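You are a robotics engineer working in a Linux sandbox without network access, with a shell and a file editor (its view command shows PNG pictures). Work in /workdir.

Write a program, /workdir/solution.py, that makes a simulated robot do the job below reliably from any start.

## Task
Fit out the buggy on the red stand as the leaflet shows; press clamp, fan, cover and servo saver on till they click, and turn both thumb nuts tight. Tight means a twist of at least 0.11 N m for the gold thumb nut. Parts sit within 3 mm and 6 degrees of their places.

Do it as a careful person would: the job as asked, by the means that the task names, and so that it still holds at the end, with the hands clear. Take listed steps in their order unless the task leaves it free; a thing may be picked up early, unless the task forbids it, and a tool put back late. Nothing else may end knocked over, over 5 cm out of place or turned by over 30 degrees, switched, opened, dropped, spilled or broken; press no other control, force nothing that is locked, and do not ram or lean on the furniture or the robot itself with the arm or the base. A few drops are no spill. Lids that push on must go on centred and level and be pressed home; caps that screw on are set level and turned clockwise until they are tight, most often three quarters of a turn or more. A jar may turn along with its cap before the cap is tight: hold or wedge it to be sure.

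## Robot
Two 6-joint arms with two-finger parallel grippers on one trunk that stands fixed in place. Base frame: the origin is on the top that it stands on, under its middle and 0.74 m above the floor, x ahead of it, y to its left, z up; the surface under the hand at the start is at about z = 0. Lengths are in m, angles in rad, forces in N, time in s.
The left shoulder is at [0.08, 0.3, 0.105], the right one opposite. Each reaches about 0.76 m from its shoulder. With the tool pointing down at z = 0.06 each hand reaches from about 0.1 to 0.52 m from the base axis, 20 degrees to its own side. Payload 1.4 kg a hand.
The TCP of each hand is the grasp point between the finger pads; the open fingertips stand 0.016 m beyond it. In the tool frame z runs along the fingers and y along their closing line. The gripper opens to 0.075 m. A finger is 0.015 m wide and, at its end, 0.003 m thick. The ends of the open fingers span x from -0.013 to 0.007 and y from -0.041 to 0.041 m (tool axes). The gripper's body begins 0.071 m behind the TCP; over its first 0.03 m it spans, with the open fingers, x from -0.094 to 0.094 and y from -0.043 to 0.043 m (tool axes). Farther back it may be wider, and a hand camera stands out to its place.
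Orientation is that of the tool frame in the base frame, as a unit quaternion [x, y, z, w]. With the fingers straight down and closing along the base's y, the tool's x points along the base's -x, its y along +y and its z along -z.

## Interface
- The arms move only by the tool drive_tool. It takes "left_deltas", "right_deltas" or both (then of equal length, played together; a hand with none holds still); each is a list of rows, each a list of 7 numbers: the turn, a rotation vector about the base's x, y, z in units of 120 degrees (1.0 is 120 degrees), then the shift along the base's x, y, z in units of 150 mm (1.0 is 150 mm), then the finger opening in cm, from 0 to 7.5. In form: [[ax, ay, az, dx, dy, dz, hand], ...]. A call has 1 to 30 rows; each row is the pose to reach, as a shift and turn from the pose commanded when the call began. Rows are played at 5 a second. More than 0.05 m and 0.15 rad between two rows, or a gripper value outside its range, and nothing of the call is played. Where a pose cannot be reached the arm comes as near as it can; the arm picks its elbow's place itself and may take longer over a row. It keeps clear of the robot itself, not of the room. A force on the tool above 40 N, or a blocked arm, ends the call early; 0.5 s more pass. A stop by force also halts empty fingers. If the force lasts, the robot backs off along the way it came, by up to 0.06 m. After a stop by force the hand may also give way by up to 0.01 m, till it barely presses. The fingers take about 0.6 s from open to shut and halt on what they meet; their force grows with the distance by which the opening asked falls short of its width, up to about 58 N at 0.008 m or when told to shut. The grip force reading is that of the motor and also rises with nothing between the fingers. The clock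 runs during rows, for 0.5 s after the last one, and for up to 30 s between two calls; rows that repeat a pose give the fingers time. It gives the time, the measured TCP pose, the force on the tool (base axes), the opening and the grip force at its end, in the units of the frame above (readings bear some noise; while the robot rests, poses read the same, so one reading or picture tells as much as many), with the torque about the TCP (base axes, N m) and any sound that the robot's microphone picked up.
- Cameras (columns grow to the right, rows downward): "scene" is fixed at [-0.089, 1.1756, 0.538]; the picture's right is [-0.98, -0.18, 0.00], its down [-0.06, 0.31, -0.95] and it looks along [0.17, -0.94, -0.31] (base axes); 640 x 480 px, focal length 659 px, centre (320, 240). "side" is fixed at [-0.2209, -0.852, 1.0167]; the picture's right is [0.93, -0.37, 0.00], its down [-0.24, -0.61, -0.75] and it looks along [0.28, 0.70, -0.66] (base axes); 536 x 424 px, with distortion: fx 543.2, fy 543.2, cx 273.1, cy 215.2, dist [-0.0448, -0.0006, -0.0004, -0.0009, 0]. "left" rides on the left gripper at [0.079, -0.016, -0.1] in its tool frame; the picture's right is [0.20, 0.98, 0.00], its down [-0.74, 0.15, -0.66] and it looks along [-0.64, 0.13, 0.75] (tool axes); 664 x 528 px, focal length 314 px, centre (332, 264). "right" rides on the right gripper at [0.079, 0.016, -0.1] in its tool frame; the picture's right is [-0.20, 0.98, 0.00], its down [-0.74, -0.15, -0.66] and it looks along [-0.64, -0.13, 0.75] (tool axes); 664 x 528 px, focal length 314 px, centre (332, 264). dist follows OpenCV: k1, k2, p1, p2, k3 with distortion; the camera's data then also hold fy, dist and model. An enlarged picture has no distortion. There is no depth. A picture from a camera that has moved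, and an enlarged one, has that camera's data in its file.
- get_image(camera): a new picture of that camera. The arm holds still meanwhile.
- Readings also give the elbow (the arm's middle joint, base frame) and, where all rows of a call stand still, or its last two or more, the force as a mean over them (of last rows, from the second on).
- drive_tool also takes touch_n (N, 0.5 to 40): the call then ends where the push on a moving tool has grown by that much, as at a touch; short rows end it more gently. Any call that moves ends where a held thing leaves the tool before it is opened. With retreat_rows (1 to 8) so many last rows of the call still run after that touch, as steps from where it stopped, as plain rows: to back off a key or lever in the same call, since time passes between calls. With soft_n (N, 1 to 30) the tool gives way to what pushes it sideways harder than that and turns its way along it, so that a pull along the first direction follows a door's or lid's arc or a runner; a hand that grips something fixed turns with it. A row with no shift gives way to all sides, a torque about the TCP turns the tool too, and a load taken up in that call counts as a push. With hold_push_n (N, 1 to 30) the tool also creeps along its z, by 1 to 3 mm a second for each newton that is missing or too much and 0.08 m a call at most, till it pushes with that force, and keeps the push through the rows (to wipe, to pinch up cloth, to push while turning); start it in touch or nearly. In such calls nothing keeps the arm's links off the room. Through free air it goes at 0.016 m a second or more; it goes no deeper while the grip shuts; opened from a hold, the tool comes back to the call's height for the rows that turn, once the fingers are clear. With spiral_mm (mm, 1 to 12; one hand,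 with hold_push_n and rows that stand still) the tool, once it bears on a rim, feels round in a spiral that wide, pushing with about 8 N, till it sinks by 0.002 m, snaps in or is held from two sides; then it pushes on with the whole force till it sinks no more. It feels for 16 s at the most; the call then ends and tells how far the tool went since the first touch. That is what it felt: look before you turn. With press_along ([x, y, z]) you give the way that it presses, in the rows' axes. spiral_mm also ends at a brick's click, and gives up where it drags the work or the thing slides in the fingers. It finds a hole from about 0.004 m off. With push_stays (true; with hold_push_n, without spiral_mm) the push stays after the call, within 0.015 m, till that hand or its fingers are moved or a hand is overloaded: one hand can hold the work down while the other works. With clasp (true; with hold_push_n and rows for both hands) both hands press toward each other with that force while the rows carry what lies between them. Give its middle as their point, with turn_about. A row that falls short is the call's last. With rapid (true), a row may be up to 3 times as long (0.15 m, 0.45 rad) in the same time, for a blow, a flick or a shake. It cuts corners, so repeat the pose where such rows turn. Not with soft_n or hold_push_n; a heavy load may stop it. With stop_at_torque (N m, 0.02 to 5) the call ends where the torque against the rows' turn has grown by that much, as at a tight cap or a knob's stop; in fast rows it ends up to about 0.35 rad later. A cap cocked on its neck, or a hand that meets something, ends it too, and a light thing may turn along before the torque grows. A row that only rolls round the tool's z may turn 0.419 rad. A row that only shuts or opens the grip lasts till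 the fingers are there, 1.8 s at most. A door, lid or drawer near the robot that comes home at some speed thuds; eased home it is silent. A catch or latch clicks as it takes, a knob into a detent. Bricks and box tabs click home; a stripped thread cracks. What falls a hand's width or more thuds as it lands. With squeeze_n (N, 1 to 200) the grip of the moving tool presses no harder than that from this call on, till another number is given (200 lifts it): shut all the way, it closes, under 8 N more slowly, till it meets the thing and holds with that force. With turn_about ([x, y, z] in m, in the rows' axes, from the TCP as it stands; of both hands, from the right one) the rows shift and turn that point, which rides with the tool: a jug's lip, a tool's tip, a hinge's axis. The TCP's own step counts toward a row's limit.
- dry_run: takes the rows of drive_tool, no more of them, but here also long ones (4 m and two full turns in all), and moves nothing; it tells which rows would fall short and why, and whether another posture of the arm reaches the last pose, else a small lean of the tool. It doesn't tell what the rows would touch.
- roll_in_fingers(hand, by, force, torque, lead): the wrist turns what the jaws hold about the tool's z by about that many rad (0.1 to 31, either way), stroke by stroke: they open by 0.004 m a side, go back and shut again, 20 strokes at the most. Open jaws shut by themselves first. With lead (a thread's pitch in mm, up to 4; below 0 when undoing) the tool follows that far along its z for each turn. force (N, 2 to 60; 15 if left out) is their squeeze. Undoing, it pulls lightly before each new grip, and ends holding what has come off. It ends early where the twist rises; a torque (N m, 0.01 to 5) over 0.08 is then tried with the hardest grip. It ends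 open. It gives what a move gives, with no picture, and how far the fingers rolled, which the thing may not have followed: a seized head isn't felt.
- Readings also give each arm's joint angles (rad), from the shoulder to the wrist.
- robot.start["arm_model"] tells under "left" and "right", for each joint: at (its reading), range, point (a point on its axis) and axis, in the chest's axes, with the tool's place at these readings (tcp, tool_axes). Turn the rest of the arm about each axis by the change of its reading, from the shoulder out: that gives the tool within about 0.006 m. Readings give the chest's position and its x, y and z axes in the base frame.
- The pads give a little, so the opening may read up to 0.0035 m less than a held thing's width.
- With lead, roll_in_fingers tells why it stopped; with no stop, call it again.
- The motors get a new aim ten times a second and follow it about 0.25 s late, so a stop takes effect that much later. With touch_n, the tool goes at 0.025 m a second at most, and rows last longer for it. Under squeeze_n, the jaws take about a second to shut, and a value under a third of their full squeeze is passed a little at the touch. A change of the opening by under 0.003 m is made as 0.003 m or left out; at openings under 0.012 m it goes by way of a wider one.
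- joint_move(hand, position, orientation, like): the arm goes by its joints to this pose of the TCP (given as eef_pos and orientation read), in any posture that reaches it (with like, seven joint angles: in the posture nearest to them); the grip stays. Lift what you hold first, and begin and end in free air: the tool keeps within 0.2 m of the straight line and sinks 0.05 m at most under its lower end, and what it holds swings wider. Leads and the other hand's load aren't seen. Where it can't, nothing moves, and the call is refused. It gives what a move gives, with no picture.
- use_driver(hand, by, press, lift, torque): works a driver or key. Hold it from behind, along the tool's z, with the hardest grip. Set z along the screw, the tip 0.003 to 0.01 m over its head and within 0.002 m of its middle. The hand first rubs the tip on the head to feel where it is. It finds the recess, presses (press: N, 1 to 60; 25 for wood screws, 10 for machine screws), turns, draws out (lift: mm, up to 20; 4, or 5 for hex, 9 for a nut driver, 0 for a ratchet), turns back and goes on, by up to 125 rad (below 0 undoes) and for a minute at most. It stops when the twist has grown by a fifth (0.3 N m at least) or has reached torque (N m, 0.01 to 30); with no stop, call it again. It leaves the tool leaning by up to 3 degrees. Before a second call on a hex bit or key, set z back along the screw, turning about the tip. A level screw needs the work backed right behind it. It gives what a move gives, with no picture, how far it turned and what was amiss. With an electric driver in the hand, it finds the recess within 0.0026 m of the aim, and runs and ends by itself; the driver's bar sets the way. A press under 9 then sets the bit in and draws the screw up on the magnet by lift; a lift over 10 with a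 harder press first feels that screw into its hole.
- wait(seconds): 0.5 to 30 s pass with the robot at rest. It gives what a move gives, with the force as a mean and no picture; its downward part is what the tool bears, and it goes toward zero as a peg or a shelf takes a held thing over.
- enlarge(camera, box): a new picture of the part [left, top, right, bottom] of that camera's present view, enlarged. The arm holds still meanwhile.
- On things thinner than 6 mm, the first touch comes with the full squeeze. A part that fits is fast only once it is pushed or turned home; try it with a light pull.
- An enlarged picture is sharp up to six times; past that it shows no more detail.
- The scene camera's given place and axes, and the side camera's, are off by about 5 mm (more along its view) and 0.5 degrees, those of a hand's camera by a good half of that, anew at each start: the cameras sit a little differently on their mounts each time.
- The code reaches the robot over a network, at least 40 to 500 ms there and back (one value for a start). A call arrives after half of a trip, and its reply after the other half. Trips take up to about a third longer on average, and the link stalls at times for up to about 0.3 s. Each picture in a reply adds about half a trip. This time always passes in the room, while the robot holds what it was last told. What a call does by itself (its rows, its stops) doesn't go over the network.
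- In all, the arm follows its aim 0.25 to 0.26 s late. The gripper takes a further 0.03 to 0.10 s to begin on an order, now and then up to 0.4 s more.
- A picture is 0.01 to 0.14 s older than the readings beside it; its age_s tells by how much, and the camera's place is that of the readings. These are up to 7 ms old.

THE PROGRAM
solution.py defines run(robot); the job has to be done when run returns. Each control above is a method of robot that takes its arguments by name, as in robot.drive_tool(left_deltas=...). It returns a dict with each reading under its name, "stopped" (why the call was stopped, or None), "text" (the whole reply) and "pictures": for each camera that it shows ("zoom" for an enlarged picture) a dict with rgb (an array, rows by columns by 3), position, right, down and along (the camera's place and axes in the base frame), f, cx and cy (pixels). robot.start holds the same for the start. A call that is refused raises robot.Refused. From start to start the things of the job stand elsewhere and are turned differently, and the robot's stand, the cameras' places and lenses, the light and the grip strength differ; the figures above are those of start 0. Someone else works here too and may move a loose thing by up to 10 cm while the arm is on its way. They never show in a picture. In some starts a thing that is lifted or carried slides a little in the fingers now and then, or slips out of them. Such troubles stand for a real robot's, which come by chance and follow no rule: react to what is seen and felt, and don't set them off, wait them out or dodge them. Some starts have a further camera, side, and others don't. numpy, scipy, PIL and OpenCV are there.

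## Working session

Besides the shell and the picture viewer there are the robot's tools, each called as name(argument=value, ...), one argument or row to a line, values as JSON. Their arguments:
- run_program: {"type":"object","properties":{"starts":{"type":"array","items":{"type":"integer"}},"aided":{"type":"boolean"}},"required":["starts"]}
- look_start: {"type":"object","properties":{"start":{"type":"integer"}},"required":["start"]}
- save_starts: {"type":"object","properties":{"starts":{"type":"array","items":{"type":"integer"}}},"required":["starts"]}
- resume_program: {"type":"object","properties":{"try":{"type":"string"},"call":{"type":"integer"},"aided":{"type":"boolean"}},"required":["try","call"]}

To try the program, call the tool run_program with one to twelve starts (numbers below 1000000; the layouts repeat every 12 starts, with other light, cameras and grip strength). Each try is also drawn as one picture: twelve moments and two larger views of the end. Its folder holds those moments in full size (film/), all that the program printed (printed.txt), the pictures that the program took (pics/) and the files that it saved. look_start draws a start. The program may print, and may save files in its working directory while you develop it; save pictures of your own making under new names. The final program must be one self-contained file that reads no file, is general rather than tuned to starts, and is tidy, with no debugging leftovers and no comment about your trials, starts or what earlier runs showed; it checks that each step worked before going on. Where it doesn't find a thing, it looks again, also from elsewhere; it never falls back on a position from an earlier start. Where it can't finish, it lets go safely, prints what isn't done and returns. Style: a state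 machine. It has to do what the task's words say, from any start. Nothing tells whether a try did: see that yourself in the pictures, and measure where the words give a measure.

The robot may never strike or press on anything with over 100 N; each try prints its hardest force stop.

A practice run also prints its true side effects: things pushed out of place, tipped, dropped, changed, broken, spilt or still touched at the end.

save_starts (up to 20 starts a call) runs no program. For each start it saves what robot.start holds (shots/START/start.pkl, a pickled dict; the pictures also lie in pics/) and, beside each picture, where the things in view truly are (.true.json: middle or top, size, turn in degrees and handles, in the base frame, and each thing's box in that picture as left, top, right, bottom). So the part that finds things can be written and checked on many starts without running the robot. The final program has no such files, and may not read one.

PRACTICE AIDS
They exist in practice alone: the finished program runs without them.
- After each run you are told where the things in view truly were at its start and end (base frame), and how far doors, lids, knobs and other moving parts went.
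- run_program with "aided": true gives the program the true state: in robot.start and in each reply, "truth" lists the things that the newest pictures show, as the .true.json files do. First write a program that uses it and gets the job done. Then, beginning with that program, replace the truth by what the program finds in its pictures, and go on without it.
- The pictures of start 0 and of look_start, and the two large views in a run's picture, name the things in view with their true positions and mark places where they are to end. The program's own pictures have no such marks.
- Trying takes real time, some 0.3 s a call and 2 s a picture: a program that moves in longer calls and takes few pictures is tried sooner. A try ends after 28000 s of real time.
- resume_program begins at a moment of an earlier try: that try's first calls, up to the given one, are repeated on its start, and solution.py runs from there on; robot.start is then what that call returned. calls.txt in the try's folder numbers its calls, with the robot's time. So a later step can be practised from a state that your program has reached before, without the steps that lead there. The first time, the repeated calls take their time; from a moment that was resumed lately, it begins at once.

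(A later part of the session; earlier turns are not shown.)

```bash
cd /workdir; cat src/s3_models.py
```

```text
from s2_shapes import *  # DEV

# ----------------------------------------------------------------------------------------------------------------------
# The buggy on its stand, in the buggy's frame: the origin lies on the table midway between the axles, y points to the
# nose and z up
# ----------------------------------------------------------------------------------------------------------------------
DECK = 43.0


def buggy_shape():
    deck = [
        *tray('black', -36, 0, 48.2, 136.2, (DECK, 50), 2), *tray('black', 32, -17, 35.2, 35.2, (DECK, 47.5), 2),
        *tray('black', 32, 31, 37.2, 25.2, (DECK, 47.5), 2), *tray('black', 32, 76, 41.2, 21.2, (DECK, 51.6), 2),
        block('blue', (6.2, 53.6), (-85.8, -50.2), (DECK, 44.5)), block('blue', (-0.9, 0.7), (-79.7, -56.3), (DECK, 53.5)),
        block('black', (63.5, 65.8), (-43.5, 87.6), (DECK, 48)), block('black', (-65.9, -63.5), 175.2, (DECK, 48)),
    ]
    for s in (-1, 1):
        deck += [
            disc('blue', 2, 8.2, DECK, 66.5, (-36, 80 * s), 16), disc('white', 2, 5, 66.5, 78, (-36, 80 * s), 16),
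            block('blue', (16.3, 43.8), (-68 + 18.6 * s, -68 + 21.8 * s), (DECK, 59.4)),
            block('blue', (55.6, 58.2), (-68 + 8.4 * s, -68 + 20.6 * s), (DECK, 69.4)),
            block('blue', (32 + 22.8 * s, 32 + 27.7 * s), (70.3, 81.7), (DECK, 67.6)),
        ]
    body = [
        prism('plate', [(a * x, b * y) for x, y in ((65.8, 89.7), (40, 98)) for a in (-1, 1) for b in (-1, 1)], 2, 40, DECK),
        *mirrored([prism('plate', [(a * x, y) for x, y in ((40, 98), (32.2, 118), (20, 149.6)) for a in (-1, 1)], 2, 40, DECK)], 1),
        block('stand', 139.6, 175, (32, 40)), *mirrored([block('stand', (66, 71), 90, (40, 48.1))]),
        block('black', 41, (113.8, 149), (DECK, 70.2)), block('black', 43.4, (-113.4, -147), (DECK, 76)),
        block('black', 24.8, (-113.4, -95), (DECK, 78.7)), block('black', 71, (147, 167.4), (40.5, 50.5)),
        disc('white', 0, 55.3, 66, 70.3, (-101, 62.5)),
    ]
    side = [disc('black', 0, 70.4, 74.4, 99, (y, 62)) for y in (-130, 130)] + [disc('black', 2, 6, DECK, 61.6, (22, 104), 12)]
    side += [prism('blue', [(0, z), (16.7, z), (37.9, 106.2), (35.3, 111.6), (0, 101.1)], 1, y, y + 3)
             for y, z in ((131.7, 70.2), (-125.4, 76))]
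    side += mirrored([prism('black', [(20, 113.2), (20, 146.8), (64.5, 140), (64.5, 120)], 2, DECK, 47.5),
                      block('black', (64.5, 74), (123.8, 136.2), (DECK, 72.5))], 1)
    rods = [rod('any', (36, y, 106), (55, y, 50), 17) for y in (141, -134)] + [rod('any', (22, 104, 55), (72, 118, 55), 3)]
    rods += [rod('any', (20, y, z), (72, y, z), 4) for y in (130, -130) for z in (58, 70)]
    rods = mirrored(rods) + [rod('any', (13, -101, 63), (66, -101, 63), 4), rod('any', (-22, 104, 55), (22, 104, 55), 4)]
    foot = [block('any', 112, 140, (0, 6)), disc('any', 2, 54, 6, 32, sides=16)]
    return Shape(deck + body + mirrored(side), rods + foot)


BUGGY = buggy_shape()


# ----------------------------------------------------------------------------------------------------------------------
# The kit. A part's frame has the buggy's axes once the part is seated, and its origin in the underside.
# ----------------------------------------------------------------------------------------------------------------------
class Kind:
    """A sort of part.

    seats: where its origin belongs. base: the kind that it sits on. turns: how often it looks the same in a full turn.
    grips: for each way to pinch it, the heading of the closing line, the width and the spots where the fingertips may end.
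    pinches: more such ways, which serve only to move it about on the table.
    entry: how far above its seat it comes level with anything that may stop it.
    rim: how far above its seat it rests where it has missed its tray, stud or cradle.
    corner: the corner of its underside, where it goes into a tray; negative where it goes over one.
    button: where it is pressed till it clicks. rests: how it may lie on the table. weight: in N.
    drop: how far above its seat it is let go, where the fingers have no room further down.
    """

    def __init__(self, name, shape, seats, grips, rim, entry=None, turns=1, corner=None, button=None, base=None,
                 rests=(np.eye(4),), weight=0.2, drop=0, pinches=()):
        self.name, self.shape, self.turns, self.base, self.weight = name, shape, turns, base, weight
        self.seats, self.rests = [pose(p=np.array(seat) * MM) for seat in seats], np.array(rests)
        self.grips, self.pinches = [[(heading * DEG, width * MM, np.array(places) * MM) for heading, width, places in ways]
                                    for ways in (grips, pinches)]
        self.rim, self.entry, self.drop = rim * MM, (entry or rim) * MM, drop * MM
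        self.button, self.corner = [None if v is None else np.array(v) * MM for v in (button, corner)]
        self.alike = flat(0, 0, 0, np.arange(turns) * 2 * np.pi / turns)


def spots(xs, ys, zs):
    return list(itertools.product(xs, ys, zs))


def motor_kind():
    axis = (0, 18)
    solids = [disc('silver', 0, 36, -23.4, 25, axis), disc('black', 0, 33.7, -26.4, -23.4, axis),
              disc('silver', 0, 11.5, 25, 28.5, axis, 16), disc('gold', 0, 12, 31.2, 36.8, axis, 16)]
    shape = Shape(solids, [disc('any', 0, 3, 28.5, 31.2, axis, 8)])
    return Kind('motor', shape, [(29, -68, 44.5)], [(90, 36, spots((0, -10, 10, -19, 20), [0], [13]))], 9, 23,
                weight=1.6, drop=2.5)


def clamp_kind():
    angles = np.linspace(0, np.pi / 2, 6)
    half = [prism('red', [(r * np.cos(a), 3 + r * np.sin(a)) for r in (18.4, 21.9) for a in pair], 0, -12.9, 12.9)
            for pair in zip(angles, angles[1:])] + [block('red', 25.8, (18.4, 21.9), (0, 3))]
    fins = [block('red', 25.8, (y - 0.8, y + 0.8), (4 + np.sqrt(18.4 ** 2 - y ** 2), 33.7)) for y in range(-15, 16, 5)]
    grips = [(0, 25.8, spots([0], [0], [25])), (90, 43.8, spots((0, -5, 5), [0], (3.5, 6.5)))]
    rests = [np.eye(4)] + [pose(rot(1, -s * np.pi / 2), (0.017 * s, 0, 0.0129)) for s in (1, -1)]
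    return Kind('clamp', Shape(mirrored(half, 1) + fins), [(30, -68, 59.5)], grips, 3, 21, 2, button=(0, 0, 33.7),
                rests=rests)


def controller_kind():
    grooves = [block('groove', 29, (k * 3.66 - 1.21, k * 3.66 + 1.21), (19, 19.7)) for k in range(-3, 4)]
    solids = [rounded('black', 34, 34, (0, 11.8), 0.6), block('orange', 34, 34, (11.8, 19.65)), *grooves,
              *tray('orange', 0, 0, 29, 29, (19.65, 22.85), 1.8)]
    grips = [(0, 34, spots([0], (0, -11, 11), (9, 5))), (90, 34, spots((0, -11, 11), [0], (9, 5)))]
    return Kind('speed controller', Shape(solids), [(32, -17, DECK)], grips, 4, turns=2, corner=(17, 17), weight=0.5)


def fan_kind():
    shape = Shape([rounded('black', 28, 28, (0, 11.1), 1), disc('white', 2, 9.2, 10.8, 11.15, sides=20)])
    grips = [(0, 28, spots([0], (0, -9, 9), [5]))]
    return Kind('fan', shape, [(32, -17, DECK + 19.7)], grips, 3.2, turns=4, corner=(14, 14), button=(0, 0, 11),
                base='speed controller')


def receiver_kind():
    shape = Shape([rounded('purple', 36, 24, (0, 16), 0.9), block('white', (-16.1, 5), 20.2, (15.5, 16.1)),
                   block('black', (7.5, 15.5), 19, (15.5, 16.1))])
    grips = [(0, 36, spots([0], (0, -7, 7), (7, 5))), (90, 24, spots((0, -12, 12), [0], (7, 5)))]
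    return Kind('receiver', shape, [(32, 31, DECK)], grips, 4, corner=(18, 12))


def cover_kind():
    grips = [(0, 45.6, spots([0], (0, -11, 11), [7])), (90, 33.6, spots((0, -16, 16), [0], [7]))]
    shape = Shape([rounded('clear', 45.4, 33.4, (0, 19), 1.2)])
    return Kind('cover', shape, [(32, 31, DECK)], grips, 7.5, 16, 2, (-21, -15), (0, 0, 19))


def servo_kind():
    solids = [rounded('black', 39.9, 19.8, (0, 34.1), 1.1), block('band', 40, 19.9, (9.5, 21.2)),
              block('black', 54, 17.8, (26.5, 28.1)), block('white', (0, 18.2), 16.3, (34, 34.2)),
              disc('black', 2, 13.2, 34.1, 37.8, (-10.1, 0), 20), disc('gold', 2, 5.7, 37.8, 41, (-10.1, 0), 16)]
    grips = [(90, 20, spots((0, -11, 11), [0], (18, 12)))]
    return Kind('servo', Shape(solids), [(32, 76, DECK)], grips, 8.6, 25, corner=(20, 10), weight=0.5,
                pinches=[(90, 20, spots((-18, 18), [0], (18, 27))), (0, 54, spots([0], (0, -6, 6), [23]))])


def saver_kind():
    arm = prism('white', [(-5.2, 0), (5.2, 0), (3.1, 23.9), (-3.1, 23.9)], 2, 7.9, 11)
    shape = Shape([disc('white', 2, 15, 0, 11, sides=24), arm], [disc('any', 2, 5, 11, 17, (0, 20.5), 10)])
    grips = [(heading, 15, spots([0], [0], (3, 5))) for heading in (0, -20, 20)]
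    pinches = [(heading, 15, spots([0], [0], [4])) for heading in (-38, 38)] + [(0, 7.5, spots([0], [17], [5]))]
    pinches += [(90, 31.4, spots([0], [8.2], [4]))]
    return Kind('servo saver', shape, [(22, 76, DECK + 38)], grips, 3.5, button=(0, 0, 11), base='servo', pinches=pinches)


def pack_kind():
    section = [(s * (11.7 + 12 * np.cos(a)), 12 + 12 * np.sin(a)) for a in np.linspace(-1, 1, 9) * np.pi / 2 for s in (1, -1)]
    shape = Shape([prism('black', section, 1, -66.3, 66.3), block('label', 31, (-47.3, 36.3), (23.5, 24.1)),
                   block('white', 24.9, (-1.5, 33.8), (23.5, 24.15))])
    grips = [(0, 47, spots([0], (0, -12, 12, -24, 24), [9]))]
    return Kind('pack', shape, [(-36, 0, DECK)], grips, 7, corner=(23.5, 67.5), weight=3,
                pinches=[(0, 47, spots([0], (-36, 36, -47, 47, -58, 58), [9]))])


def strap_kind():
    shape = Shape([block('blue', 20, 178, (0, 2.4)), block('blue', 11.4, 43.3, (2.4, 13.1))],
                  [block('blue', 2.5, 126, (2.4, 4))] + [disc('any', 2, 8, 0, 2.45, (0, y), 12) for y in (-80, 80)])
    return Kind('strap', shape, [(-36, 0, 67)], [(0, 11.5, spots([0], (0, -13, 13), (5, 7.5)))], 11, turns=2)


def nut_kind():
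    rough = [disc('any', 2, 6, 11.6, 12.05, sides=12), disc('any', 2, 12, 0, 1.8, sides=12)]
    shape = Shape([disc('gold', 2, 20, 1.8, 12, sides=24)], rough)
    return Kind('thumb nut', shape, [(-36, -80, 70), (-36, 80, 70)], [(0, 20, spots([0], [0], (4, 6)))], 8, turns=24, drop=4.5)


MOTOR, CLAMP, CONTROLLER, FAN, RECEIVER, COVER, SERVO, SAVER, PACK, STRAP, NUT = KIT = (
    motor_kind(), clamp_kind(), controller_kind(), fan_kind(), receiver_kind(), cover_kind(), servo_kind(), saver_kind(),
    pack_kind(), strap_kind(), nut_kind())

# ----------------------------------------------------------------------------------------------------------------------
# The robot's own shape
# ----------------------------------------------------------------------------------------------------------------------
MAST = Shape([], [disc('any', 2, 104, 0, 40), disc('any', 2, 76, 40, 75), rod('any', (0, 0, 50), (-172, 0, 555), 44)])
ARM_FOOT = Shape([], [block('any', 74, 202, (0, 4)), disc('any', 2, 76, 0, 130)])
KEEP_OUT = [(Shape([], [block('any', 96, 222, (0, 59)), ball('any', 136, (0, 0, 98))]), flat(*arm_base(hand)[:2]))
            for hand in HANDS]
KEEP_OUT.append((Shape([], [disc('any', 2, 120, 0, 48), disc('any', 2, 92, 48, 83), rod('any', (0, 0, 50), (-172, 0, 555), 60)]),
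                 np.eye(4)))
FINGERTIP = 0.016
FINGER_SECTIONS = ((16, -5, 6, 0, 3.1), (-10.6, -29.9, 6.3, 1.3, 7.7), (-53.4, -64.8, 6.8, 3.3, 25.2), (-60, -90, 6.9, 3.6, 25.2))


def finger_solids(gap):
    """One finger in the tool's frame; each section gives z, the span in x and the span outward from the closing plane."""
    rings = [[(x, gap / 2 + y, z) for x in (back, front) for y in (inner, outer)]
             for z, back, front, inner, outer in FINGER_SECTIONS]
    return [('hand', np.array(a + b)) for a, b in zip(rings, rings[1:])]


@functools.lru_cache(maxsize=40)
def hand_shape(gap):
    """The gripper as its camera sees it, with the fingers `gap` mm apart."""
    body = [block('any', (-94, 9), gap + 50, (-71, -60.1)), block('any', (-94, 9), 90, (-95, -71))]
    return Shape(mirrored(finger_solids(gap), 1), body)


def beads(start, end, radius):
    """Spheres (x, y, z, radius) along a line, from mm to m."""
    count = int(norm(np.subtract(end, start)) / radius) + 2
    return np.c_[np.linspace(start, end, count), np.full(count, radius)] * MM


def finger_points():
    finger = Shape(finger_solids(0) + [block('hand', (-94, 9), (0, 25), (-71, -60))])
    fine, coarse = finger.surface(3 * MM)[0], finger.surface(9 * MM)[0]
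    points = np.vstack([fine[fine[:, 2] > -0.004], coarse[coarse[:, 2] <= -0.004], finger.corners])
    return points[np.unique(np.rint(points / (2 * MM)), axis=0, return_index=True)[1]]


FINGER_POINTS = finger_points()
FINGER_EDGES = np.vstack([np.linspace(*np.split(corners, 2), 3).reshape(-1, 3) for _, corners in finger_solids(0)]) * MM
LINK_SPHERES = (
    (1, beads((0, 0, 40), (0, 0, 264), 38)),
    (2, np.vstack([beads((0, 0, 0), (-55, 0, 30), 46), beads((-60, 0, 60), (-60, 0, 245), 37)])),
    (3, np.vstack([beads((0, 0, 0), (0, 0, 74), 42), beads((-40, 0, 74), (-62, 0, 74), 42)])),
    (5, beads((0, 0, 20), (0, 0, 62), 32)),
)


@functools.cache
def palm_spheres(hand):
    rows = [beads((-82, y, -84), (-3, y, -84), 15) for y in (-32, -11, 11, 32)]
    y = -16 * SIDE[hand]
    return np.vstack(rows + [beads((-15, y, -124), (66, y, -116), 11), beads((82, y, -106), (86, y, -108), 19)])
```

```bash
cd /workdir; cat src/s4_vision.py src/s5_planning.py
```

```text
from s2_shapes import *  # DEV

# ----------------------------------------------------------------------------------------------------------------------
# Pictures, and the fitting of shapes to the edges in them
# ----------------------------------------------------------------------------------------------------------------------
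def features(rgb):
    """Log brightness and two hue values that change little with shade."""
    rgb = np.asarray(rgb, np.float32)
    level = rgb.mean(-1) + 16
    r, g, b = rgb[..., 0], rgb[..., 1], rgb[..., 2]
    return np.stack([np.log(level), (r - g) / level, ((r + g) / 2 - b) / level], -1)


COLOUR_FEATURES = features(list(COLOURS.values()))


class Lens:
    def __init__(self, f, centre, size):
        self.f, self.centre, self.size = f, np.array(centre) - 0.5, np.array(size)

    def project(self, points):
        return points[..., :2] / np.maximum(points[..., 2:], 0.005) * self.f + self.centre

    def rays(self, pixels):
        return unit(np.concatenate([(pixels - self.centre) / self.f, np.ones_like(pixels[..., :1])], -1))

    def inside(self, pixels, margin=0):
        return np.all((pixels >= margin) & (pixels <= self.size - 1 - margin), -1)

    def pick(self, image, points, outside=0):
        """The values of an image at the pixels that show points given in the camera's frame."""
        pixels = np.int32(self.project(points) + 0.5)
        column, row = np.clip(pixels[..., 0], 0, self.size[0] - 1), np.clip(pixels[..., 1], 0, self.size[1] - 1)
        return np.where((column == pixels[..., 0]) & (row == pixels[..., 1]) & (points[..., 2] > 0), image[row, column], outside)

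    def cover(self, things, spheres=()):
        """The pixels that (shape, pose) pairs and spheres take up, all given in the camera's frame."""
        mask = np.zeros(self.size[::-1], np.uint8)
        for shape, where in things:
            seen = apply(where, shape.corners)
            pixels, ends = np.int32(np.rint(self.project(seen))), np.cumsum([0] + [len(solid) for solid in shape.solids])
            for first, last in zip(ends, ends[1:]):
                if seen[first:last, 2].max() > 0.02:
                    cv2.fillConvexPoly(mask, cv2.convexHull(pixels[first:last]), 1)
        for sphere in spheres:
            if sphere[2] > max(sphere[3], 0.4 * norm(sphere[:3])):
                radius = self.f * sphere[3] * norm(sphere[:3]) / sphere[2] ** 2
                cv2.circle(mask, np.int32(self.project(sphere[:3])).tolist(), int(radius), 1, -1)
        return mask


class View(Lens):
    """One picture, freed of distortion."""

    def __init__(self, picture):
        rgb = np.asarray(picture['rgb'], np.uint8)
        super().__init__(picture['f'], (picture['cx'], picture['cy']), rgb.shape[1::-1])
        if picture.get('dist') is not None:
            given, plain = [np.array([[self.f, 0, self.centre[0]], [0, fy, self.centre[1]], [0, 0, 1]])
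                            for fy in (picture.get('fy', self.f), self.f)]
            rgb = cv2.undistort(rgb, given, np.array(picture['dist'], float), None, plain)
        self.rgb = cv2.GaussianBlur(np.float32(rgb), (0, 0), 0.8)

    def sample(self, pixels):
        grid = np.float32(pixels).reshape(len(pixels), -1, 2)
        values = cv2.remap(self.rgb, grid, None, cv2.INTER_LINEAR, borderMode=cv2.BORDER_REPLICATE)
        return values.reshape(pixels.shape[:-1] + (3,))


class Outline:
    """Points on the visible edges of a shape, with the change of colour that is expected across each."""

    def __init__(self, view, shape, where, others=(), count=500):
        self.view = view
        ends = shape.corners[shape.edges]
        facing = np.einsum('ijk,ik->ij', shape.normals, inv(where)[:3, 3] - ends[:, 0]) > 0
        seen = apply(where, ends)
        used = (facing[:, 0] != facing[:, 1]) | (facing.all(1) & shape.sharp)
        corners = view.project(seen)
        used &= (seen[..., 2].max(1) > 0.02) & (corners.max(1) > 0).all(1) & (corners.min(1) < view.size).all(1)
        used = np.nonzero(used)[0]
        length = norm(seen[used, 1] - seen[used, 0]) * view.f / np.maximum(seen[used, :, 2].mean(1), 0.05)
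        total = np.r_[0, np.cumsum(length)]
        spacing = max(2.5, min(total[-1] / (2.5 * count), 9.0))
        marks = np.arange(spacing / 2, total[-1], spacing)
        k = np.searchsorted(total, marks, 'right') - 1
        edge, t = used[k], ((marks - total[k]) / length[k])[:, None]
        points = seen[edge, 0] * (1 - t) + seen[edge, 1] * t
        pixels = view.project(points)
        keep = (points[:, 2] > 0.02) & view.inside(pixels, 4)
        edge, t, points, pixels = edge[keep], t[keep], points[keep], pixels[keep]
        along = unit(view.project(points + 1e-4 * unit(seen[edge, 1] - seen[edge, 0])) - pixels)
        across = along[:, ::-1] * (-1, 1)
        rays = view.rays(np.vstack([pixels + s * across for s in (-0.3, 0.3, -2.5, 2.5)]))
        hits = cast([(shape, where), *others], rays)
        distance, colour, normal, thing = [h.reshape((4, len(pixels)) + h.shape[1:]) for h in hits]
        depth = norm(points)
        keep = (distance[:2].max(0) > depth - 0.0008) & (thing[:2] == 0).any(0) & ((thing[:2] == 0) | (distance[:2] > depth - 0.0012)).all(0)
        keep &= (colour != COLOUR_NAMES.index('any')).all(0) & (colour[0] == colour[2]) & (colour[1] == colour[3])
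        self.contrast = COLOUR_FEATURES[colour[1]] - COLOUR_FEATURES[colour[0]]
        self.plain = colour[0] == colour[1]
        keep &= ~self.plain | ((normal[0] * normal[1]).sum(1) < 0.8) & (colour[0] != COLOUR_NAMES.index('black'))
        self.contrast, self.plain, self.colours = self.contrast[keep], self.plain[keep], colour[:2, keep].T
        self.edge, self.t = edge[keep], t[keep]
        self.points, self.pixels, self.across = apply(inv(where), points[keep]), pixels[keep], across[keep]
        self.spacing = spacing

    def candidates(self, reach, step):
        """The strength and the exact offset of each edge that the picture shows across each point, within reach steps."""
        offsets = np.arange(-reach - 3, reach + 4)[:, None, None] * step
        along = self.across[:, ::-1] * (1, -1)
        grid = np.swapaxes(self.pixels + offsets * self.across, 0, 1)
        rgb = sum(self.view.sample(grid + s * step * along[:, None]) for s in (-1.2, 0, 1.2)) / 3
        profile = features(rgb)
        change = profile[:, 3:-1] - profile[:, 1:-3]
        expected = self.contrast * (0.6, 1.5, 1.5)
        signed = np.einsum('ijk,ik->ij', change * (1, 1.5, 1.5), unit(expected))
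        value = np.where(self.plain[:, None], 0.5 * np.abs(change[..., 0]), np.maximum(signed, 0))
        value /= value + np.where(self.plain, 0.1, np.clip(0.12 * norm(expected), 0.04, 0.15))[:, None]
        here = value[:, 1:-1]
        strength = here * ((here >= value[:, :-2]) & (here > value[:, 2:]) & (here > 0.25))
        slope = rgb[:, 2:] - rgb[:, :-2]
        near = np.einsum('ijck,ijc->ijk', np.lib.stride_tricks.sliding_window_view(slope, 5, 1), slope[:, 2:-2])
        top = near[..., 1:4].argmax(-1)[..., None]
        before, peak, after = np.moveaxis(np.take_along_axis(near, top + np.arange(3), -1), -1, 0)
        fine = np.clip(0.5 * (before - after) / np.minimum(before - 2 * peak + after, -1e-6), -0.6, 0.6)
        return strength, (np.arange(-reach, reach + 1) + top[..., 0] - 1 + fine) * step

    def slopes(self, where):
        """How each point moves across its edge (px) with a small step of the shape in its own frame."""
        seen = apply(where, self.points)
        push = np.c_[self.across, -(self.across * seen[:, :2]).sum(1) / seen[:, 2]] * self.view.f / seen[:, 2:]
        push = push @ where[:3, :3]
        return np.c_[push, np.cross(self.points, push)]

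    def offsets(self, where):
        return ((self.view.project(apply(where, self.points)) - self.pixels) * self.across).sum(1)


class Fit:
    """The pose of a shape in a camera that best explains the edges in some pictures, given a guess and its spread."""

    def __init__(self, views, shape, guess, spread, others=(), reaches=(10, 5, 3), start=None, count=500):
        prior = np.diag(1 / np.square(spread)) if np.ndim(spread) == 1 else np.linalg.inv(spread)
        self.where = guess if start is None else start
        self.information, self.score, self.points, self.matches = np.zeros((6, 6)), 0.0, 0, []
        finest = max(v.f for v in views)
        for reach in reaches:
            found = []
            for view in views:
                outline = Outline(view, shape, self.where, others, count)
                if len(outline.points):
                    span = max(3.0, reach * view.f / finest)
                    step = max(1.0, span / 14)
                    found.append((outline, span, *outline.candidates(int(span / step) + 1, step)))
            if not found:
                self.score = 0.0
                return
            for narrow in (0.6, 0.4, 0.25, 0.2):
                self.refine(found, narrow, guess, prior)

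    def refine(self, found, narrow, guess, prior):
        information, pull, self.matches, good, total = np.zeros((6, 6)), np.zeros(6), [], 0.0, 0.0
        for outline, span, strength, offset in found:
            width = max(0.8, narrow * span)
            miss = offset - outline.offsets(self.where)[:, None]
            value = strength ** 2 * np.exp(-0.5 * (miss / width) ** 2)
            best = value.argmax(1)[:, None]
            weight, miss = np.take_along_axis(value, best, 1)[:, 0], np.take_along_axis(miss, best, 1)[:, 0]
            slopes = outline.slopes(self.where)
            share = weight * min(1.0, outline.spacing / 12) / (1.2 * width) ** 2
            information += slopes.T @ (slopes * share[:, None])
            pull += slopes.T @ (share * miss)
            counts = np.where(outline.plain, 0.2, 1.0) * outline.spacing / outline.view.f
            good += (counts * np.minimum(1, weight / 0.25)).sum()
            total += counts.sum()
            self.matches.append((outline, miss, weight))
        step = np.linalg.solve(information + prior, pull - prior @ step_of(inv(guess) @ self.where))
        self.where = self.where @ nudge(step)
        self.information, self.score = information, good / total
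        self.points = sum(len(outline.points) for outline, *_ in found)


def best_shift(view, shape, where, others=(), reach=40):
    """Turns a camera's guess of a shape's pose by the shift of its outline that meets the most edges."""
    outline = Outline(view, shape, where, others, 300)
    use = ~outline.plain
    if use.sum() < 12:
        return where, 0.0
    step = max(1.0, reach / 24)
    n = int(reach / step)
    shifts = np.stack(np.meshgrid(*[np.arange(-n, n + 1) * step] * 2), -1).reshape(-1, 2)
    smooth = cv2.GaussianBlur(features(view.rgb), (0, 0), 0.7 * step)
    slope = np.dstack([cv2.Sobel(smooth, cv2.CV_32F, 1, 0), cv2.Sobel(smooth, cv2.CV_32F, 0, 1)]) * step / 4
    at = np.rint(outline.pixels[use, None] + shifts).astype(int)
    inside = view.inside(at)
    at = np.clip(at, 0, view.size - 1)
    expected = unit(outline.contrast[use] * (0.6, 1.5, 1.5)) * (1, 1.5, 1.5)
    pattern = np.float32(np.hstack([expected * outline.across[use, :1], expected * outline.across[use, 1:]]))
    value = np.einsum('ijk,ik->ij', slope[at[..., 1], at[..., 0]], pattern)
    score = (value / (np.abs(value) + 0.12) * inside).mean(0)
    middle = outline.pixels[use].mean(0)
    a, b = view.rays(np.array([middle, middle + shifts[score.argmax()]]))
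    return pose(turn(np.cross(a, b))) @ where, score.max()
from s3_models import *  # DEV
from s4_vision import *  # DEV

# ----------------------------------------------------------------------------------------------------------------------
# Room for the arms
# ----------------------------------------------------------------------------------------------------------------------
def distance_to(things, points, reach=FIELD_REACH):
    """Distance of points from the nearest of some (shape, pose) pairs, up to reach."""
    flat_points = points.reshape(-1, 3)
    distance = np.full(len(flat_points), reach)
    low, high = flat_points.min(0) - reach, flat_points.max(0) + reach
    for shape, where in things:
        middle, half = apply(where, shape.middle), np.abs(where[:3, :3]) @ (shape.high - shape.low) / 2
        if (middle + half < low).any() or (middle - half > high).any():
            continue
        near = np.nonzero(np.abs(flat_points[:, 1] - middle[1]) < half[1] + reach)[0]
        near = near[(np.abs(flat_points[near] - middle) < half + reach).all(1)]
        if len(near):
            distance[near] = np.minimum(distance[near], shape.distance(apply(inv(where), flat_points[near])))
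    return distance.reshape(points.shape[:-1])


def placed(frames, spheres):
    """Spheres given in a frame, for each of a stack of such frames."""
    centres = apply(frames, spheres[:, :3])
    return np.concatenate([centres, np.broadcast_to(spheres[:, 3:], centres.shape[:-1] + (1,))], -1)


def sphere_gap(a, b):
    """The least gap between two sets of spheres, for each of a stack."""
    squares = ((a[..., :3] ** 2).sum(-1)[..., :, None] + (b[..., :3] ** 2).sum(-1)[..., None, :]
               - 2 * a[..., :3] @ np.swapaxes(b[..., :3], -1, -2))
    return (np.sqrt(np.maximum(squares, 0)) - a[..., :, None, 3] - b[..., None, :, 3]).min((-1, -2))


def finger_cloud(gap, points=FINGER_POINTS):
    one = points + Y * gap / 2
    return np.vstack([one, one * (1, -1, 1)])


def finger_spheres(gap):
    rows = [((0, 2, 12), (0, 6, -14), 9), ((-14, 4, -2), (-24, 6, -14), 9), ((-4, 10, -28), (-34, 10, -28), 15),
            ((-6, 14, -54), (-80, 14, -60), 20)]
    one = np.vstack([beads(*row) for row in rows]) + (0, gap / 2, 0, 0)
    return np.vstack([one, one * (1, -1, 1, 1)])


def arm_spheres(hand, frames, gap):
    """Spheres round the links, the palm and the fingers."""
    links = [placed(frames[k], spheres) for k, spheres in LINK_SPHERES]
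    return links + [placed(frames[6], palm_spheres(hand)), placed(frames[6], finger_spheres(gap))]


def own_room(hand, q, gap):
    """How far a posture is from those that the robot refuses, as it keeps well off its own body."""
    frames = link_frames(hand, q)
    upper, _, wrist, _, palm, _ = arm_spheres(hand, frames, 0)
    fingers = placed(frames[6], np.pad(finger_cloud(gap, FINGER_EDGES), ((0, 0), (0, 1))))
    spheres = np.concatenate([wrist - (0, 0, 0, 0.012), palm - (0, 0, 0, 0.006), fingers], -2)
    return np.minimum((distance_to(KEEP_OUT, spheres[..., :3]) - spheres[..., 3]).min(-1),
                      sphere_gap(spheres[..., wrist.shape[-2]:, :], upper) - 0.005)


class Space:
    """Tells how much room an arm has in given postures, with its fingers and what they hold."""

    def __init__(self, arm, things, other, gap, load=None):
        self.arm, self.things, self.other, self.gap = arm, things, other, gap
        self.load = None if load is None else np.c_[load, np.zeros(len(load))]

    def room(self, spheres):
        distance = distance_to(self.things, spheres[..., :3])
        distance[distance > 0.99 * FIELD_REACH] = 1
        return (np.minimum(distance, spheres[..., 2]) - spheres[..., 3]).min(-1)

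    def body(self, q):
        """Room round the arm up to the palm; the links are known less well and count as thicker."""
        frames = self.arm.frames(q)
        upper, fore, wrist, neck, palm, fingers = arm_spheres(self.arm.hand, frames, self.gap)
        ahead = ((frames[4] - frames[0])[..., :3, 3] * frames[0][..., :3, 0]).sum(-1)
        links, outer = np.concatenate([fore, wrist, neck], -2), np.concatenate([palm, fingers], -2)
        gaps = [self.room(palm), self.room(links) - 0.006, self.room(upper[..., 2:, :]) - 0.006,
                2 * own_room(self.arm.hand, q, self.gap), sphere_gap(outer, upper), sphere_gap(outer, fore) - 0.004,
                sphere_gap(np.concatenate([upper, links, outer], -2), self.other) - 0.02, ahead - 0.03]
        return np.min(gaps, 0)

    def fingers(self, tools, gap=None, things=None):
        """Room round the fingers themselves, the table left aside."""
        cloud = finger_cloud(self.gap if gap is None else gap)
        return distance_to(self.things if things is None else things, apply(tools, cloud), 0.02).min(-1)

    def all(self, q):
        """Room for travelling."""
        tools = self.arm.tool(q)
        room = np.minimum(self.body(q), self.room(placed(tools, finger_spheres(self.gap))) + 0.003)
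        if self.load is not None:
            load = placed(tools, self.load)
            links = np.concatenate(arm_spheres(self.arm.hand, self.arm.frames(q), 0)[:2], -2)
            room = np.min([room, self.room(load), sphere_gap(load, self.other) - 0.01, sphere_gap(load, links)], 0)
        return room

    def clear_way(self, a, b, ends, margin):
        """Whether the straight way between two postures is free; near the ends of the trip less room will do."""
        q = np.linspace(a, b, int(joint_span(b - a) / 0.012) + 2)
        need = np.min([np.minimum(margin, room - 0.001 + 0.2 * joint_span(q - end)) for end, room in ends], 0)
        return all((self.all(q[k::4]) >= need[k::4]).all() for k in (2, 0, 1, 3) if len(q) > k)

    def route(self, start, goal, margin=0.022):
        """Postures that lead from start to goal, found by growing a tree from each; None if there is no way."""
        ends = list(zip((start, goal), self.all(np.array([start, goal]))))
        if self.clear_way(start, goal, ends, margin):
            return [start, goal]
        random = np.random.default_rng(0)
        trees = [[[start]], [[goal]]]
        for count in range(900):
            grown, other = trees[count % 2], trees[1 - count % 2]
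            centre = (start, goal)[count % 2] if count % 3 else start + random.random() * (goal - start)
            aim = centre + (0, -0.25, -0.1, 0, 0, 0) + random.normal(size=6) * random.uniform(0.05, 0.3 + count / 600)
            aim = np.clip(aim, LOWER + 0.02, UPPER - 0.02)
            branch = min(grown, key=lambda path: joint_span(path[-1] - aim))
            if self.all(aim[None])[0] < margin or not self.clear_way(branch[-1], aim, ends, margin):
                continue
            grown.append(branch + [aim])
            for path in sorted(other, key=lambda path: joint_span(path[-1] - aim))[:2]:
                if self.clear_way(aim, path[-1], ends, margin):
                    way = grown[-1] + path[::-1]
                    return self.shortened(way[::-1] if count % 2 else way, ends, margin)
        return None

    def shortened(self, way, ends, margin):
        short = [way[0]]
        while len(way) > 1:
            k = next(k for k in range(len(way) - 1, 0, -1) if k == 1 or self.clear_way(way[0], way[k], ends, margin))
            way = way[k:]
            short.append(way[0])
        return short


def joint_span(change):
    """About how far the hand travels for a change of the joints."""
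    return norm(change * (0.45, 0.45, 0.35, 0.27, 0.18, 0.12))
```

```bash
cd /workdir; cat src/s6_arm.py src/s8_sighting.py
```

```text
from s5_planning import *  # DEV

# ----------------------------------------------------------------------------------------------------------------------
# An arm: its true kinematics, learnt from pictures of the buggy, its motion and its camera
# ----------------------------------------------------------------------------------------------------------------------
OPEN = 0.075
LINK_WEIGHTS = ((1, 12.2, (0, 0, 0.132)), (2, 8.3, (-0.054, 0, 0.122)), (3, 4.5, (0, 0, 0.055)), (4, 3.4, (0, 0, 0)),
                (5, 5.4, (0.005, 0, 0.07)))
JOINT_LAG = np.array([0.004, 0.014, 0.007, 0.007, 0.010, 0.005])
JOINT_STIFFNESS = np.array([80, 80, 80, 10, 10, 10])
JOINT_LEVERS = np.array([0.35, 0.35, 0.3, 0.25, 0.18, 0.06])
JOINT_PLAY = np.array([0.002, 0.002, 0.002, 0.003, 0.003, 0.004])
ERROR_SPREAD = np.r_[0.025, 0.025, 0.01, 0.006, 0.008, 0.02,        # the arm's foot: shift and turn
                     0.001, 0.012, 0.012, 0.06, 0.06, 0.06,         # the joints' zeros
                     0.001, 0.002, 0.003, 0.008, 0.008, 0.005,      # the joints' give, rad per N m
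                     0.0015, 0.0015, 0.0015, 0.005, 0.005, 0.001]   # the hand on the wrist: shift and turn


class Trouble(Exception):
    """A step did not go as it should."""


class Stopped(Trouble):
    """The robot has ended a move early."""


class Link:
    """The connection to the robot, with its latest readings."""

    def __init__(self, robot):
        self.robot, self.state, self.clicks = robot, robot.start, 0

    def call(self, name, **arguments):
        try:
            reply = getattr(self.robot, name)(**arguments)
        except self.robot.Refused as refusal:
            raise Trouble(f'{name} was refused: {refusal}') from None
        self.clicks += any(sound in str(reply.get('heard')) for sound in ('click', 'snap'))
        if 'left_eef_pos' in reply:
            self.state = reply
        return reply


def camera_of(picture):
    return pose(squared_up(np.array([picture[k] for k in ('right', 'down', 'along')]).T), picture['position'])


def gravity_torques(frames):
    moment, weight, torques = 0, 0, []
    for k, mass, centre in reversed(LINK_WEIGHTS):
        moment, weight = moment + mass * apply(frames[k], centre), weight + mass
        lever, axis = moment - weight * frames[k][..., :3, 3], frames[k][..., :3, JOINT_AXES[k]]
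        torques.append(lever[..., 0] * axis[..., 1] - lever[..., 1] * axis[..., 0])
    return np.stack([0 * torques[0]] + torques[::-1], -1)


class Sight:
    """Pictures taken from one posture, and where the camera then stood."""

    def __init__(self, arm, views, q):
        self.arm, self.views, self.q, self.gap = arm, views, q, arm.gap
        self.camera = arm.tool(q) @ arm.mount
        self.located = False

    @property
    def tool(self):
        return self.camera @ inv(self.arm.mount)

    @property
    def hand(self):
        return hand_shape(round(self.gap / MM)), inv(self.arm.mount)

    def seen(self, things):
        """(shape, pose) pairs as the camera has them, and the hand."""
        return [(shape, inv(self.camera) @ where) for shape, where in things] + [self.hand]


class Arm:
    def __init__(self, link, hand):
        self.link, self.hand = link, hand
        self.origin, self.errors = np.eye(4), np.zeros(len(ERROR_SPREAD))
        self.covariance, self.fixes = np.diag(ERROR_SPREAD ** 2), []
        self.mount = camera_mount(hand)
        self.stated_mount = inv(forward(hand, self.q)) @ camera_of(link.state['pictures'][hand])
        self.commanded, self.grip, self.load, self.held = self.q, OPEN, None, None
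        self.sag, self.push = np.zeros(6), np.zeros(6)

    def reading(self, name):
        return np.array(self.link.state[f'{self.hand}_{name}'], float)

    @property
    def q(self):
        """The joint readings, refined by the finer reading of the tool's place."""
        a, s = self.reading('joint angles'), -SIDE[self.hand]
        q = np.array([s * a[0], a[1], a[3], a[4], s * (a[5] - np.pi / 2), s * a[6]])
        slopes = jacobian(self.hand, q)[:3]
        miss = self.reading('eef_pos') - forward(self.hand, q)[:3, 3]
        return q + slopes.T @ np.linalg.solve(slopes @ slopes.T + 0.02 * np.eye(3), miss)

    @property
    def gap(self):
        return float(self.reading('opening'))

    @property
    def base(self):
        return self.origin @ nudge(self.errors[:6])

    # Kinematics

    def bend(self, q, errors):
        """How far the true joint angles lie from their readings."""
        return errors[6:12] + errors[12:18] * gravity_torques(link_frames(self.hand, q + errors[6:12]))

    def frames(self, q, errors=None):
        errors = self.errors if errors is None else errors
        base = self.origin @ nudge(errors[:6])
        frames = [base @ frame for frame in link_frames(self.hand, q + self.bend(q, errors))]
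        return frames[:-1] + [frames[-1] @ nudge(errors[18:])]

    def tool(self, q=None):
        return self.frames(self.q if q is None else q)[-1]

    def solve(self, tools):
        """The joint readings at which the tool truly has these poses, and their distance from the limits."""
        true, margin = inverse(self.hand, inv(self.base) @ tools @ inv(nudge(self.errors[18:])))
        q = true - self.errors[6:12]
        for _ in range(2):
            q = true - self.bend(q, self.errors)
        return q, np.minimum(margin, np.minimum(q - LOWER, UPPER - q).min(-1))

    def misses(self, q, buggy, errors):
        """By what step the buggy, seen at these poses in the camera, lies off the world's origin."""
        return step_of(self.frames(q, errors)[-1] @ self.mount @ buggy)

    def slopes(self, q, buggy):
        here = self.misses(q, buggy, self.errors)
        steps = np.eye(len(self.errors)) * 1e-5
        return here, np.stack([(self.misses(q, buggy, self.errors + step) - here) / 1e-5 for step in steps], -1)

    @staticmethod
    def scatter(slopes):
        """The covariance that the play in the joints leaves."""
        play = slopes[..., 6:12] * JOINT_PLAY
        return play @ np.swapaxes(play, -1, -2) + np.diag(np.square([0.0003] * 3 + [0.001] * 3))

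    def doubt(self, sight):
        """The covariance of the world's pose in a sight."""
        slopes = self.slopes(sight.q, inv(sight.camera))[1]
        return slopes @ self.covariance @ slopes.T + self.scatter(slopes)

    def learn(self, q, fit):
        """Adds one sighting of the buggy and fits the arm's errors to all of them."""
        self.fixes.append((q, fit.where, fit.information))
        postures, seen, information = map(np.array, zip(*self.fixes))
        for _ in range(3):
            miss, slopes = self.slopes(postures, seen)
            weight = np.linalg.solve(np.eye(6) + information @ self.scatter(slopes), information)
            if len(self.fixes) > 4:
                weight /= 1 + np.einsum('ni,nij,nj->n', miss, weight, miss)[:, None, None] / 40
            weighted = np.swapaxes(slopes, 1, 2) @ weight
            self.covariance = np.linalg.inv((weighted @ slopes).sum(0) + np.diag(ERROR_SPREAD ** -2.0))
            self.errors -= self.covariance @ (np.einsum('nij,nj->i', weighted, miss) + self.errors / ERROR_SPREAD ** 2)

    # Motion

    def rows(self, commands, grip=None, **options):
        """Plays joint commands, one to a row."""
        self.grip = self.grip if grip is None else grip
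        commands = np.clip(commands, LOWER, UPPER)
        for first in range(0, len(commands), 30):
            start, tools = forward(self.hand, self.commanded), forward(self.hand, commands[first:first + 30])
            turns = turn_of(tools[:, :3, :3] @ start[:3, :3].T) / (120 * DEG)
            shifts = (tools[:, :3, 3] - start[:3, 3]) / 0.15
            rows = np.c_[turns, shifts, np.full(len(tools), np.clip(self.grip, 0, OPEN) * 100)]
            reply = self.link.call('drive_tool', **{f'{self.hand}_deltas': rows.tolist()}, **options)
            self.commanded = commands[first + len(tools) - 1]
            if reply['stopped']:
                self.relax()
                raise Stopped(f'the {self.hand} arm stopped: {reply["stopped"]}')

    def relax(self):
        """Commands the posture that the arm is in, which takes all force off it."""
        self.commanded, self.push = self.q, np.zeros(6)
        tool = forward(self.hand, self.commanded)
        self.link.call('joint_move', hand=self.hand, position=tool[:3, 3].tolist(),
                       orientation=Rotation.from_matrix(tool[:3, :3]).as_quat().tolist(),
                       like=self.reading('joint angles').tolist())

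    def play(self, commands, grip=None, **options):
        """Plays commands with as many rows between them as a row's limits ask for."""
        rows = [self.commanded]
        for q in np.clip(commands, LOWER, UPPER):
            for count in itertools.count(1):
                way = np.linspace(rows[-1], q, count + 1)
                tools = forward(self.hand, way)
                distance, angle = apart(tools[:-1], tools[1:])
                if distance.max() < 0.045 and angle.max() < 0.14:
                    break
            rows += list(way[1:])
        self.rows(rows[1:], grip, **options)

    def follow(self, way, grip=None, push=0, **options):
        """Moves through postures, leading each joint by as much as its friction makes it trail."""
        lead, commands = np.clip(self.commanded - self.q - self.offset(self.q) - self.push, -JOINT_LAG, JOINT_LAG), []
        for a, b in zip([self.q, *way], way):
            lead = np.clip(lead + 4 * (b - a), -JOINT_LAG, JOINT_LAG)
            commands.append(b + 0.9 * lead + self.offset(b))
        pushes, self.push = np.linspace(self.push, push + np.zeros(6), len(way) + 1)[1:], push + np.zeros(6)
        self.play(commands + pushes, grip, **options)

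    def glide(self, tools, step=0.012, grip=None, force=None, point=None):
        """Moves the tool on straight lines through some poses, by `step` a row, and builds up a force at a point."""
        way = []
        for a, b in zip([self.tool(), *tools], tools):
            distance, angle = apart(a, b)
            way += list(between(a, b, np.linspace(0, 1, int(max(distance, 0.15 * angle) / step) + 2)[1:]))
        way = self.solve(np.array(way))[0]
        self.follow(way, grip, 0 if force is None else self.bearing(way[-1], force, point))

    def settle(self, tool, tolerance, tries=3):
        """Works the joints through their friction till the tool has a pose; its height may be twice as far off."""
        goal = self.solve(tool)[0]
        for _ in range(tries):
            q, here = self.q, self.tool()
            if norm((here - tool)[:3, 3] * (1, 1, 0.5)) < tolerance and apart(here, tool)[1] < 15 * tolerance:
                return
            sign, off = np.sign(goal - q), np.abs(goal - q) * JOINT_LEVERS > 0.0003
            first = np.where(off, q + self.offset(q) + 0.6 * sign * JOINT_LAG, self.commanded)
            last = np.where(off, goal + self.offset(q) + 0.85 * sign * JOINT_LAG, self.commanded)
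            self.play(np.linspace(first, last, 3))
            moved = (self.q - q) * sign > 0.001
            self.sag = self.sag + off * np.where(moved, 0.4 * (goal - self.q), 0.0015 * sign)

    def bearing(self, q, force, point=None):
        """How far the joints' commands have to lie beyond a posture for the tool to bear on a point with a force."""
        lever = np.zeros(3) if point is None else point - self.tool(q)[:3, 3]
        return np.r_[force, np.cross(lever, force)] @ jacobian(self.hand, q + self.errors[6:12]) / JOINT_STIFFNESS

    def offset(self, q):
        """What is added to a command to bear the load, and for the sag that has been found in this posture."""
        return self.sag + (self.bearing(q, Z * self.load.kind.weight) if self.load else 0)

    def set_grip(self, gap, squeeze=200):
        self.rows([self.commanded] * 2, gap, squeeze_n=squeeze)

    # Pictures

    def picture(self, box=None):
        if box is None:
            return self.link.call('get_image', camera=self.hand)['pictures'][self.hand]
        return self.link.call('enlarge', camera=self.hand, box=[float(v) for v in box])['pictures']['zoom']

    def look(self, boxes=(None,)):
        pictures = [self.picture(box) for box in boxes]
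        q = inverse(self.hand, camera_of(pictures[0]) @ inv(self.stated_mount))[0]
        return Sight(self, [View(picture) for picture in pictures], q)


LENS = np.array([332, 264, 313.8])


def box_round(points, least=2.0, most=5.0):
    """The box of a hand camera's picture that shows points given in the camera's frame, enlarged within bounds."""
    pixels = points[:, :2] / np.maximum(points[:, 2:], 0.02) * LENS[2] + LENS[:2]
    low, high = pixels.min(0), pixels.max(0)
    half = LENS[:2] / np.clip((2 * LENS[:2] / (high - low + 1)).min(), least, most)
    middle = np.clip((low + high) / 2, half, 2 * LENS[:2] - half)
    return [*(middle - half), *(middle + half)]


def cameras_facing(target, distances, elevations, azimuths, pixel=(332, 115)):
    """Camera poses, in every spin, that show the target at a given pixel."""
    distance, elevation, azimuth, spin = [
        a.ravel() for a in np.meshgrid(distances, elevations, azimuths, np.arange(24) * 15 * DEG)]
    ray = unit(np.r_[pixel - LENS[:2], LENS[2]])
    to_axis = turn(unit(np.cross(ray, Z)) * np.arccos(ray[2]))
    aim = rot(2, azimuth) @ rot(1, -np.pi / 2 - elevation)
    return pose(aim @ rot(2, spin) @ to_axis, target - distance[:, None] * aim[:, :, 2])
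from s7_grasps import *  # DEV

# ----------------------------------------------------------------------------------------------------------------------
# Sightings: of the fingers, of the buggy, and of parts whose place is roughly known
# ----------------------------------------------------------------------------------------------------------------------
FAR_HALF = [166, 0, 498, 264]


def corners_round(kind, where, pad=0.012):
    return apply(where, np.array(list(itertools.product(*zip(kind.shape.low - pad, kind.shape.high + pad)))))


def zoom_on(arm, points, most=4.0):
    return box_round(apply(inv(arm.tool() @ arm.mount), points), 1.3, most)


def fit_mount(sight):
    """Finds how the camera sits on the hand from where the fingers show."""
    arm, shape, guess = sight.arm, sight.hand[0], inv(camera_mount(sight.arm.hand))
    starts = [best_shift(sight.views[0], shape, shifted(guess, Z * depth * MM), reach=20) for depth in range(-9, 10, 3)]
    fits = [Fit(sight.views, shape, guess, [0.004] * 3 + [0.006] * 3, (), (12, 6, 3, 3), start=where)
            for where, _ in sorted(starts, key=lambda start: -start[1])[:3]]
    fit = max(fits, key=lambda fit: fit.score)
    note('mount', arm.hand, fit.score, step_of(inv(guess) @ fit.where) * 1000)  # DEV
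    arm.mount = inv(fit.where)
    sight.camera = arm.tool(sight.q) @ arm.mount
    return fit.score


def fit_buggy(bench, sight):
    """Fits the buggy in a sight and lets the arm learn from it; gives the buggy's pose as the arm believed it, or None."""
    arm, view, guess = sight.arm, sight.views[0], inv(sight.camera)
    others = sight.seen([part.thing for part in bench.parts if part is not arm.load])
    others += [(arm.load.kind.shape, inv(arm.mount) @ arm.held)] if arm.load else []
    starts = [guess]
    if len(arm.fixes) < 3:
        axis = unit(apply(guess, BUGGY.middle))
        shifts = [best_shift(view, BUGGY, pose(turn(axis * k * 2.5 * DEG)) @ guess, others, 60) for k in range(-4, 5)]
        starts = [where for where, _ in sorted(shifts, key=lambda shift: -shift[1])[:3]]
    elif len(arm.fixes) < 8:
        starts = [best_shift(view, BUGGY, guess, others, 24)[0], guess]
    finest = max(view.f for view in sight.views)
    for start in starts:
        fit = Fit(sight.views, BUGGY, guess, arm.doubt(sight) * 9, others, (0.025 * finest, 0.014 * finest, 6, 3.5), start)
        note('buggy', arm.hand, fit.score, fit.points, step_of(sight.camera @ fit.where) * 1000); show(fit, 'b')  # DEV
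        if fit.score > 0.6 and fit.points > 80:
            arm.learn(sight.q, fit)
            sight.camera, sight.located = inv(fit.where), True
            return arm.tool(sight.q) @ arm.mount @ fit.where
    return None


def free_views(bench, arm, targets, distances, elevations, margin, count):
    """Some postures, drawn by chance, in which the arm's camera faces one of the targets and the arm has room."""
    azimuths = np.arange(12) * 30 * DEG + bench.random.random()
    cameras = cameras_facing(np.zeros(3), distances, np.radians(elevations), azimuths)
    cameras = shifted(bench.random.choice(cameras, 4000), bench.random.choice(targets, 4000))
    q, reach = arm.solve(cameras @ inv(arm.mount))
    q, space, found = q[reach > 0.06], bench.planned_space(arm, None), []
    for first in range(0, len(q), 100):
        if len(found) < count:
            found += list(q[first:first + 100][space.all(q[first:first + 100]) > margin])
    return found[:count]


def calibrate(bench, arm, fixes):
    """Shows the arm the buggy from several sides, till it knows where its hand truly is; yields the sights."""
    for _ in range(3 * fixes):
        if len(arm.fixes) >= fixes:
            return
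        if len(arm.fixes) < 2:
            views = free_views(bench, arm, [Z * 0.05], [0.3, 0.33], [50, 65, 80], 0.05, 30)
        else:
            targets = bench.random.uniform((-0.06, -0.1, 0.05), (0.06, 0.1, 0.05), (30, 3))
            views = free_views(bench, arm, targets, [0.2, 0.24, 0.3], [35, 45, 55, 70, 85], 0.035, 30)
        if views:
            known = np.array([q for q, *_ in arm.fixes] or [arm.q])
            sign = 1 if arm.fixes else -1
            bench.travel(arm, max(views, key=lambda q: sign * norm(known - q).min()), OPEN)
            sight = arm.look([None, FAR_HALF])
            if not arm.fixes:
                fit_mount(sight)
            if fit_buggy(bench, sight) is not None:
                yield sight
    raise Trouble(f'the {arm.hand} camera does not make out the buggy')


def fit_part(bench, sight, part, spread, search=0.0):
    """Fits a part near its believed pose; the spread is in the world's axes, the search an angle in the picture."""
    view, shape, guess = sight.views[-1], part.kind.shape, inv(sight.camera) @ part.where
    others = sight.seen([thing for thing in bench.things(part) if thing[0].exact])
    start = best_shift(view, shape, guess, others, view.f * search)[0] if search else guess
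    prior = covariance_in(pose(part.where[:3, :3].T, shape.middle), spread)
    fit = Fit([view], shape, guess, prior, others, (view.f * 0.015, 8, 5), start)
    note('part', part.kind.name, fit.score, fit.points, (sight.camera @ fit.where - part.where)[:3, 3] * 1000, turn_of((sight.camera @ fit.where @ inv(part.where))[:3, :3]) / DEG); show(fit, 'p')  # DEV
    return fit


def fit_load(bench, sight):
    """Fits the part in the hand. The fingers centre it and square it up along their closing line, but it may have slid."""
    arm, view, shape = sight.arm, sight.views[-1], sight.arm.load.kind.shape
    others = sight.seen([thing for thing in bench.things(arm.load) if thing[0].exact])
    spin, down = 0.1 if arm.load.kind is SAVER else 0.015, unit(-sight.tool[2, :3] * (1, 0, 1))

    def fitted(slide, tilt, looseness):
        held = pose(p=TIP + slide * down) @ pose(rot(1, tilt)) @ pose(p=-TIP) @ arm.held
        spread = [0.002 * looseness, 0.0004, 0.001 * looseness, 0.012, 0.04 * looseness, spin]
        prior = covariance_in(inv(held) @ pose(p=TIP), spread)
        return Fit([view], shape, inv(arm.mount) @ held, prior, others, (view.f * 0.02, 8, 5))

    fit = fitted(0, 0, 1)
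    if fit.score < 0.75:
        tried = [(slide * MM, 0) for slide in (4, 8, 12, 16)] + [(0, tilt * DEG) for tilt in (-25, -12, 12, 25)]
        other = max((fitted(*guess, 2.5) for guess in tried), key=lambda fit: fit.score)
        fit = other if other.score > fit.score + 0.1 else fit
    note('load', arm.load.kind.name, fit.score, fit.points, (arm.mount @ fit.where - arm.held)[:3, 3] * 1000, turn_of((arm.mount @ fit.where @ inv(arm.held))[:3, :3]) / DEG); show(fit, 'l')  # DEV
    return fit
```

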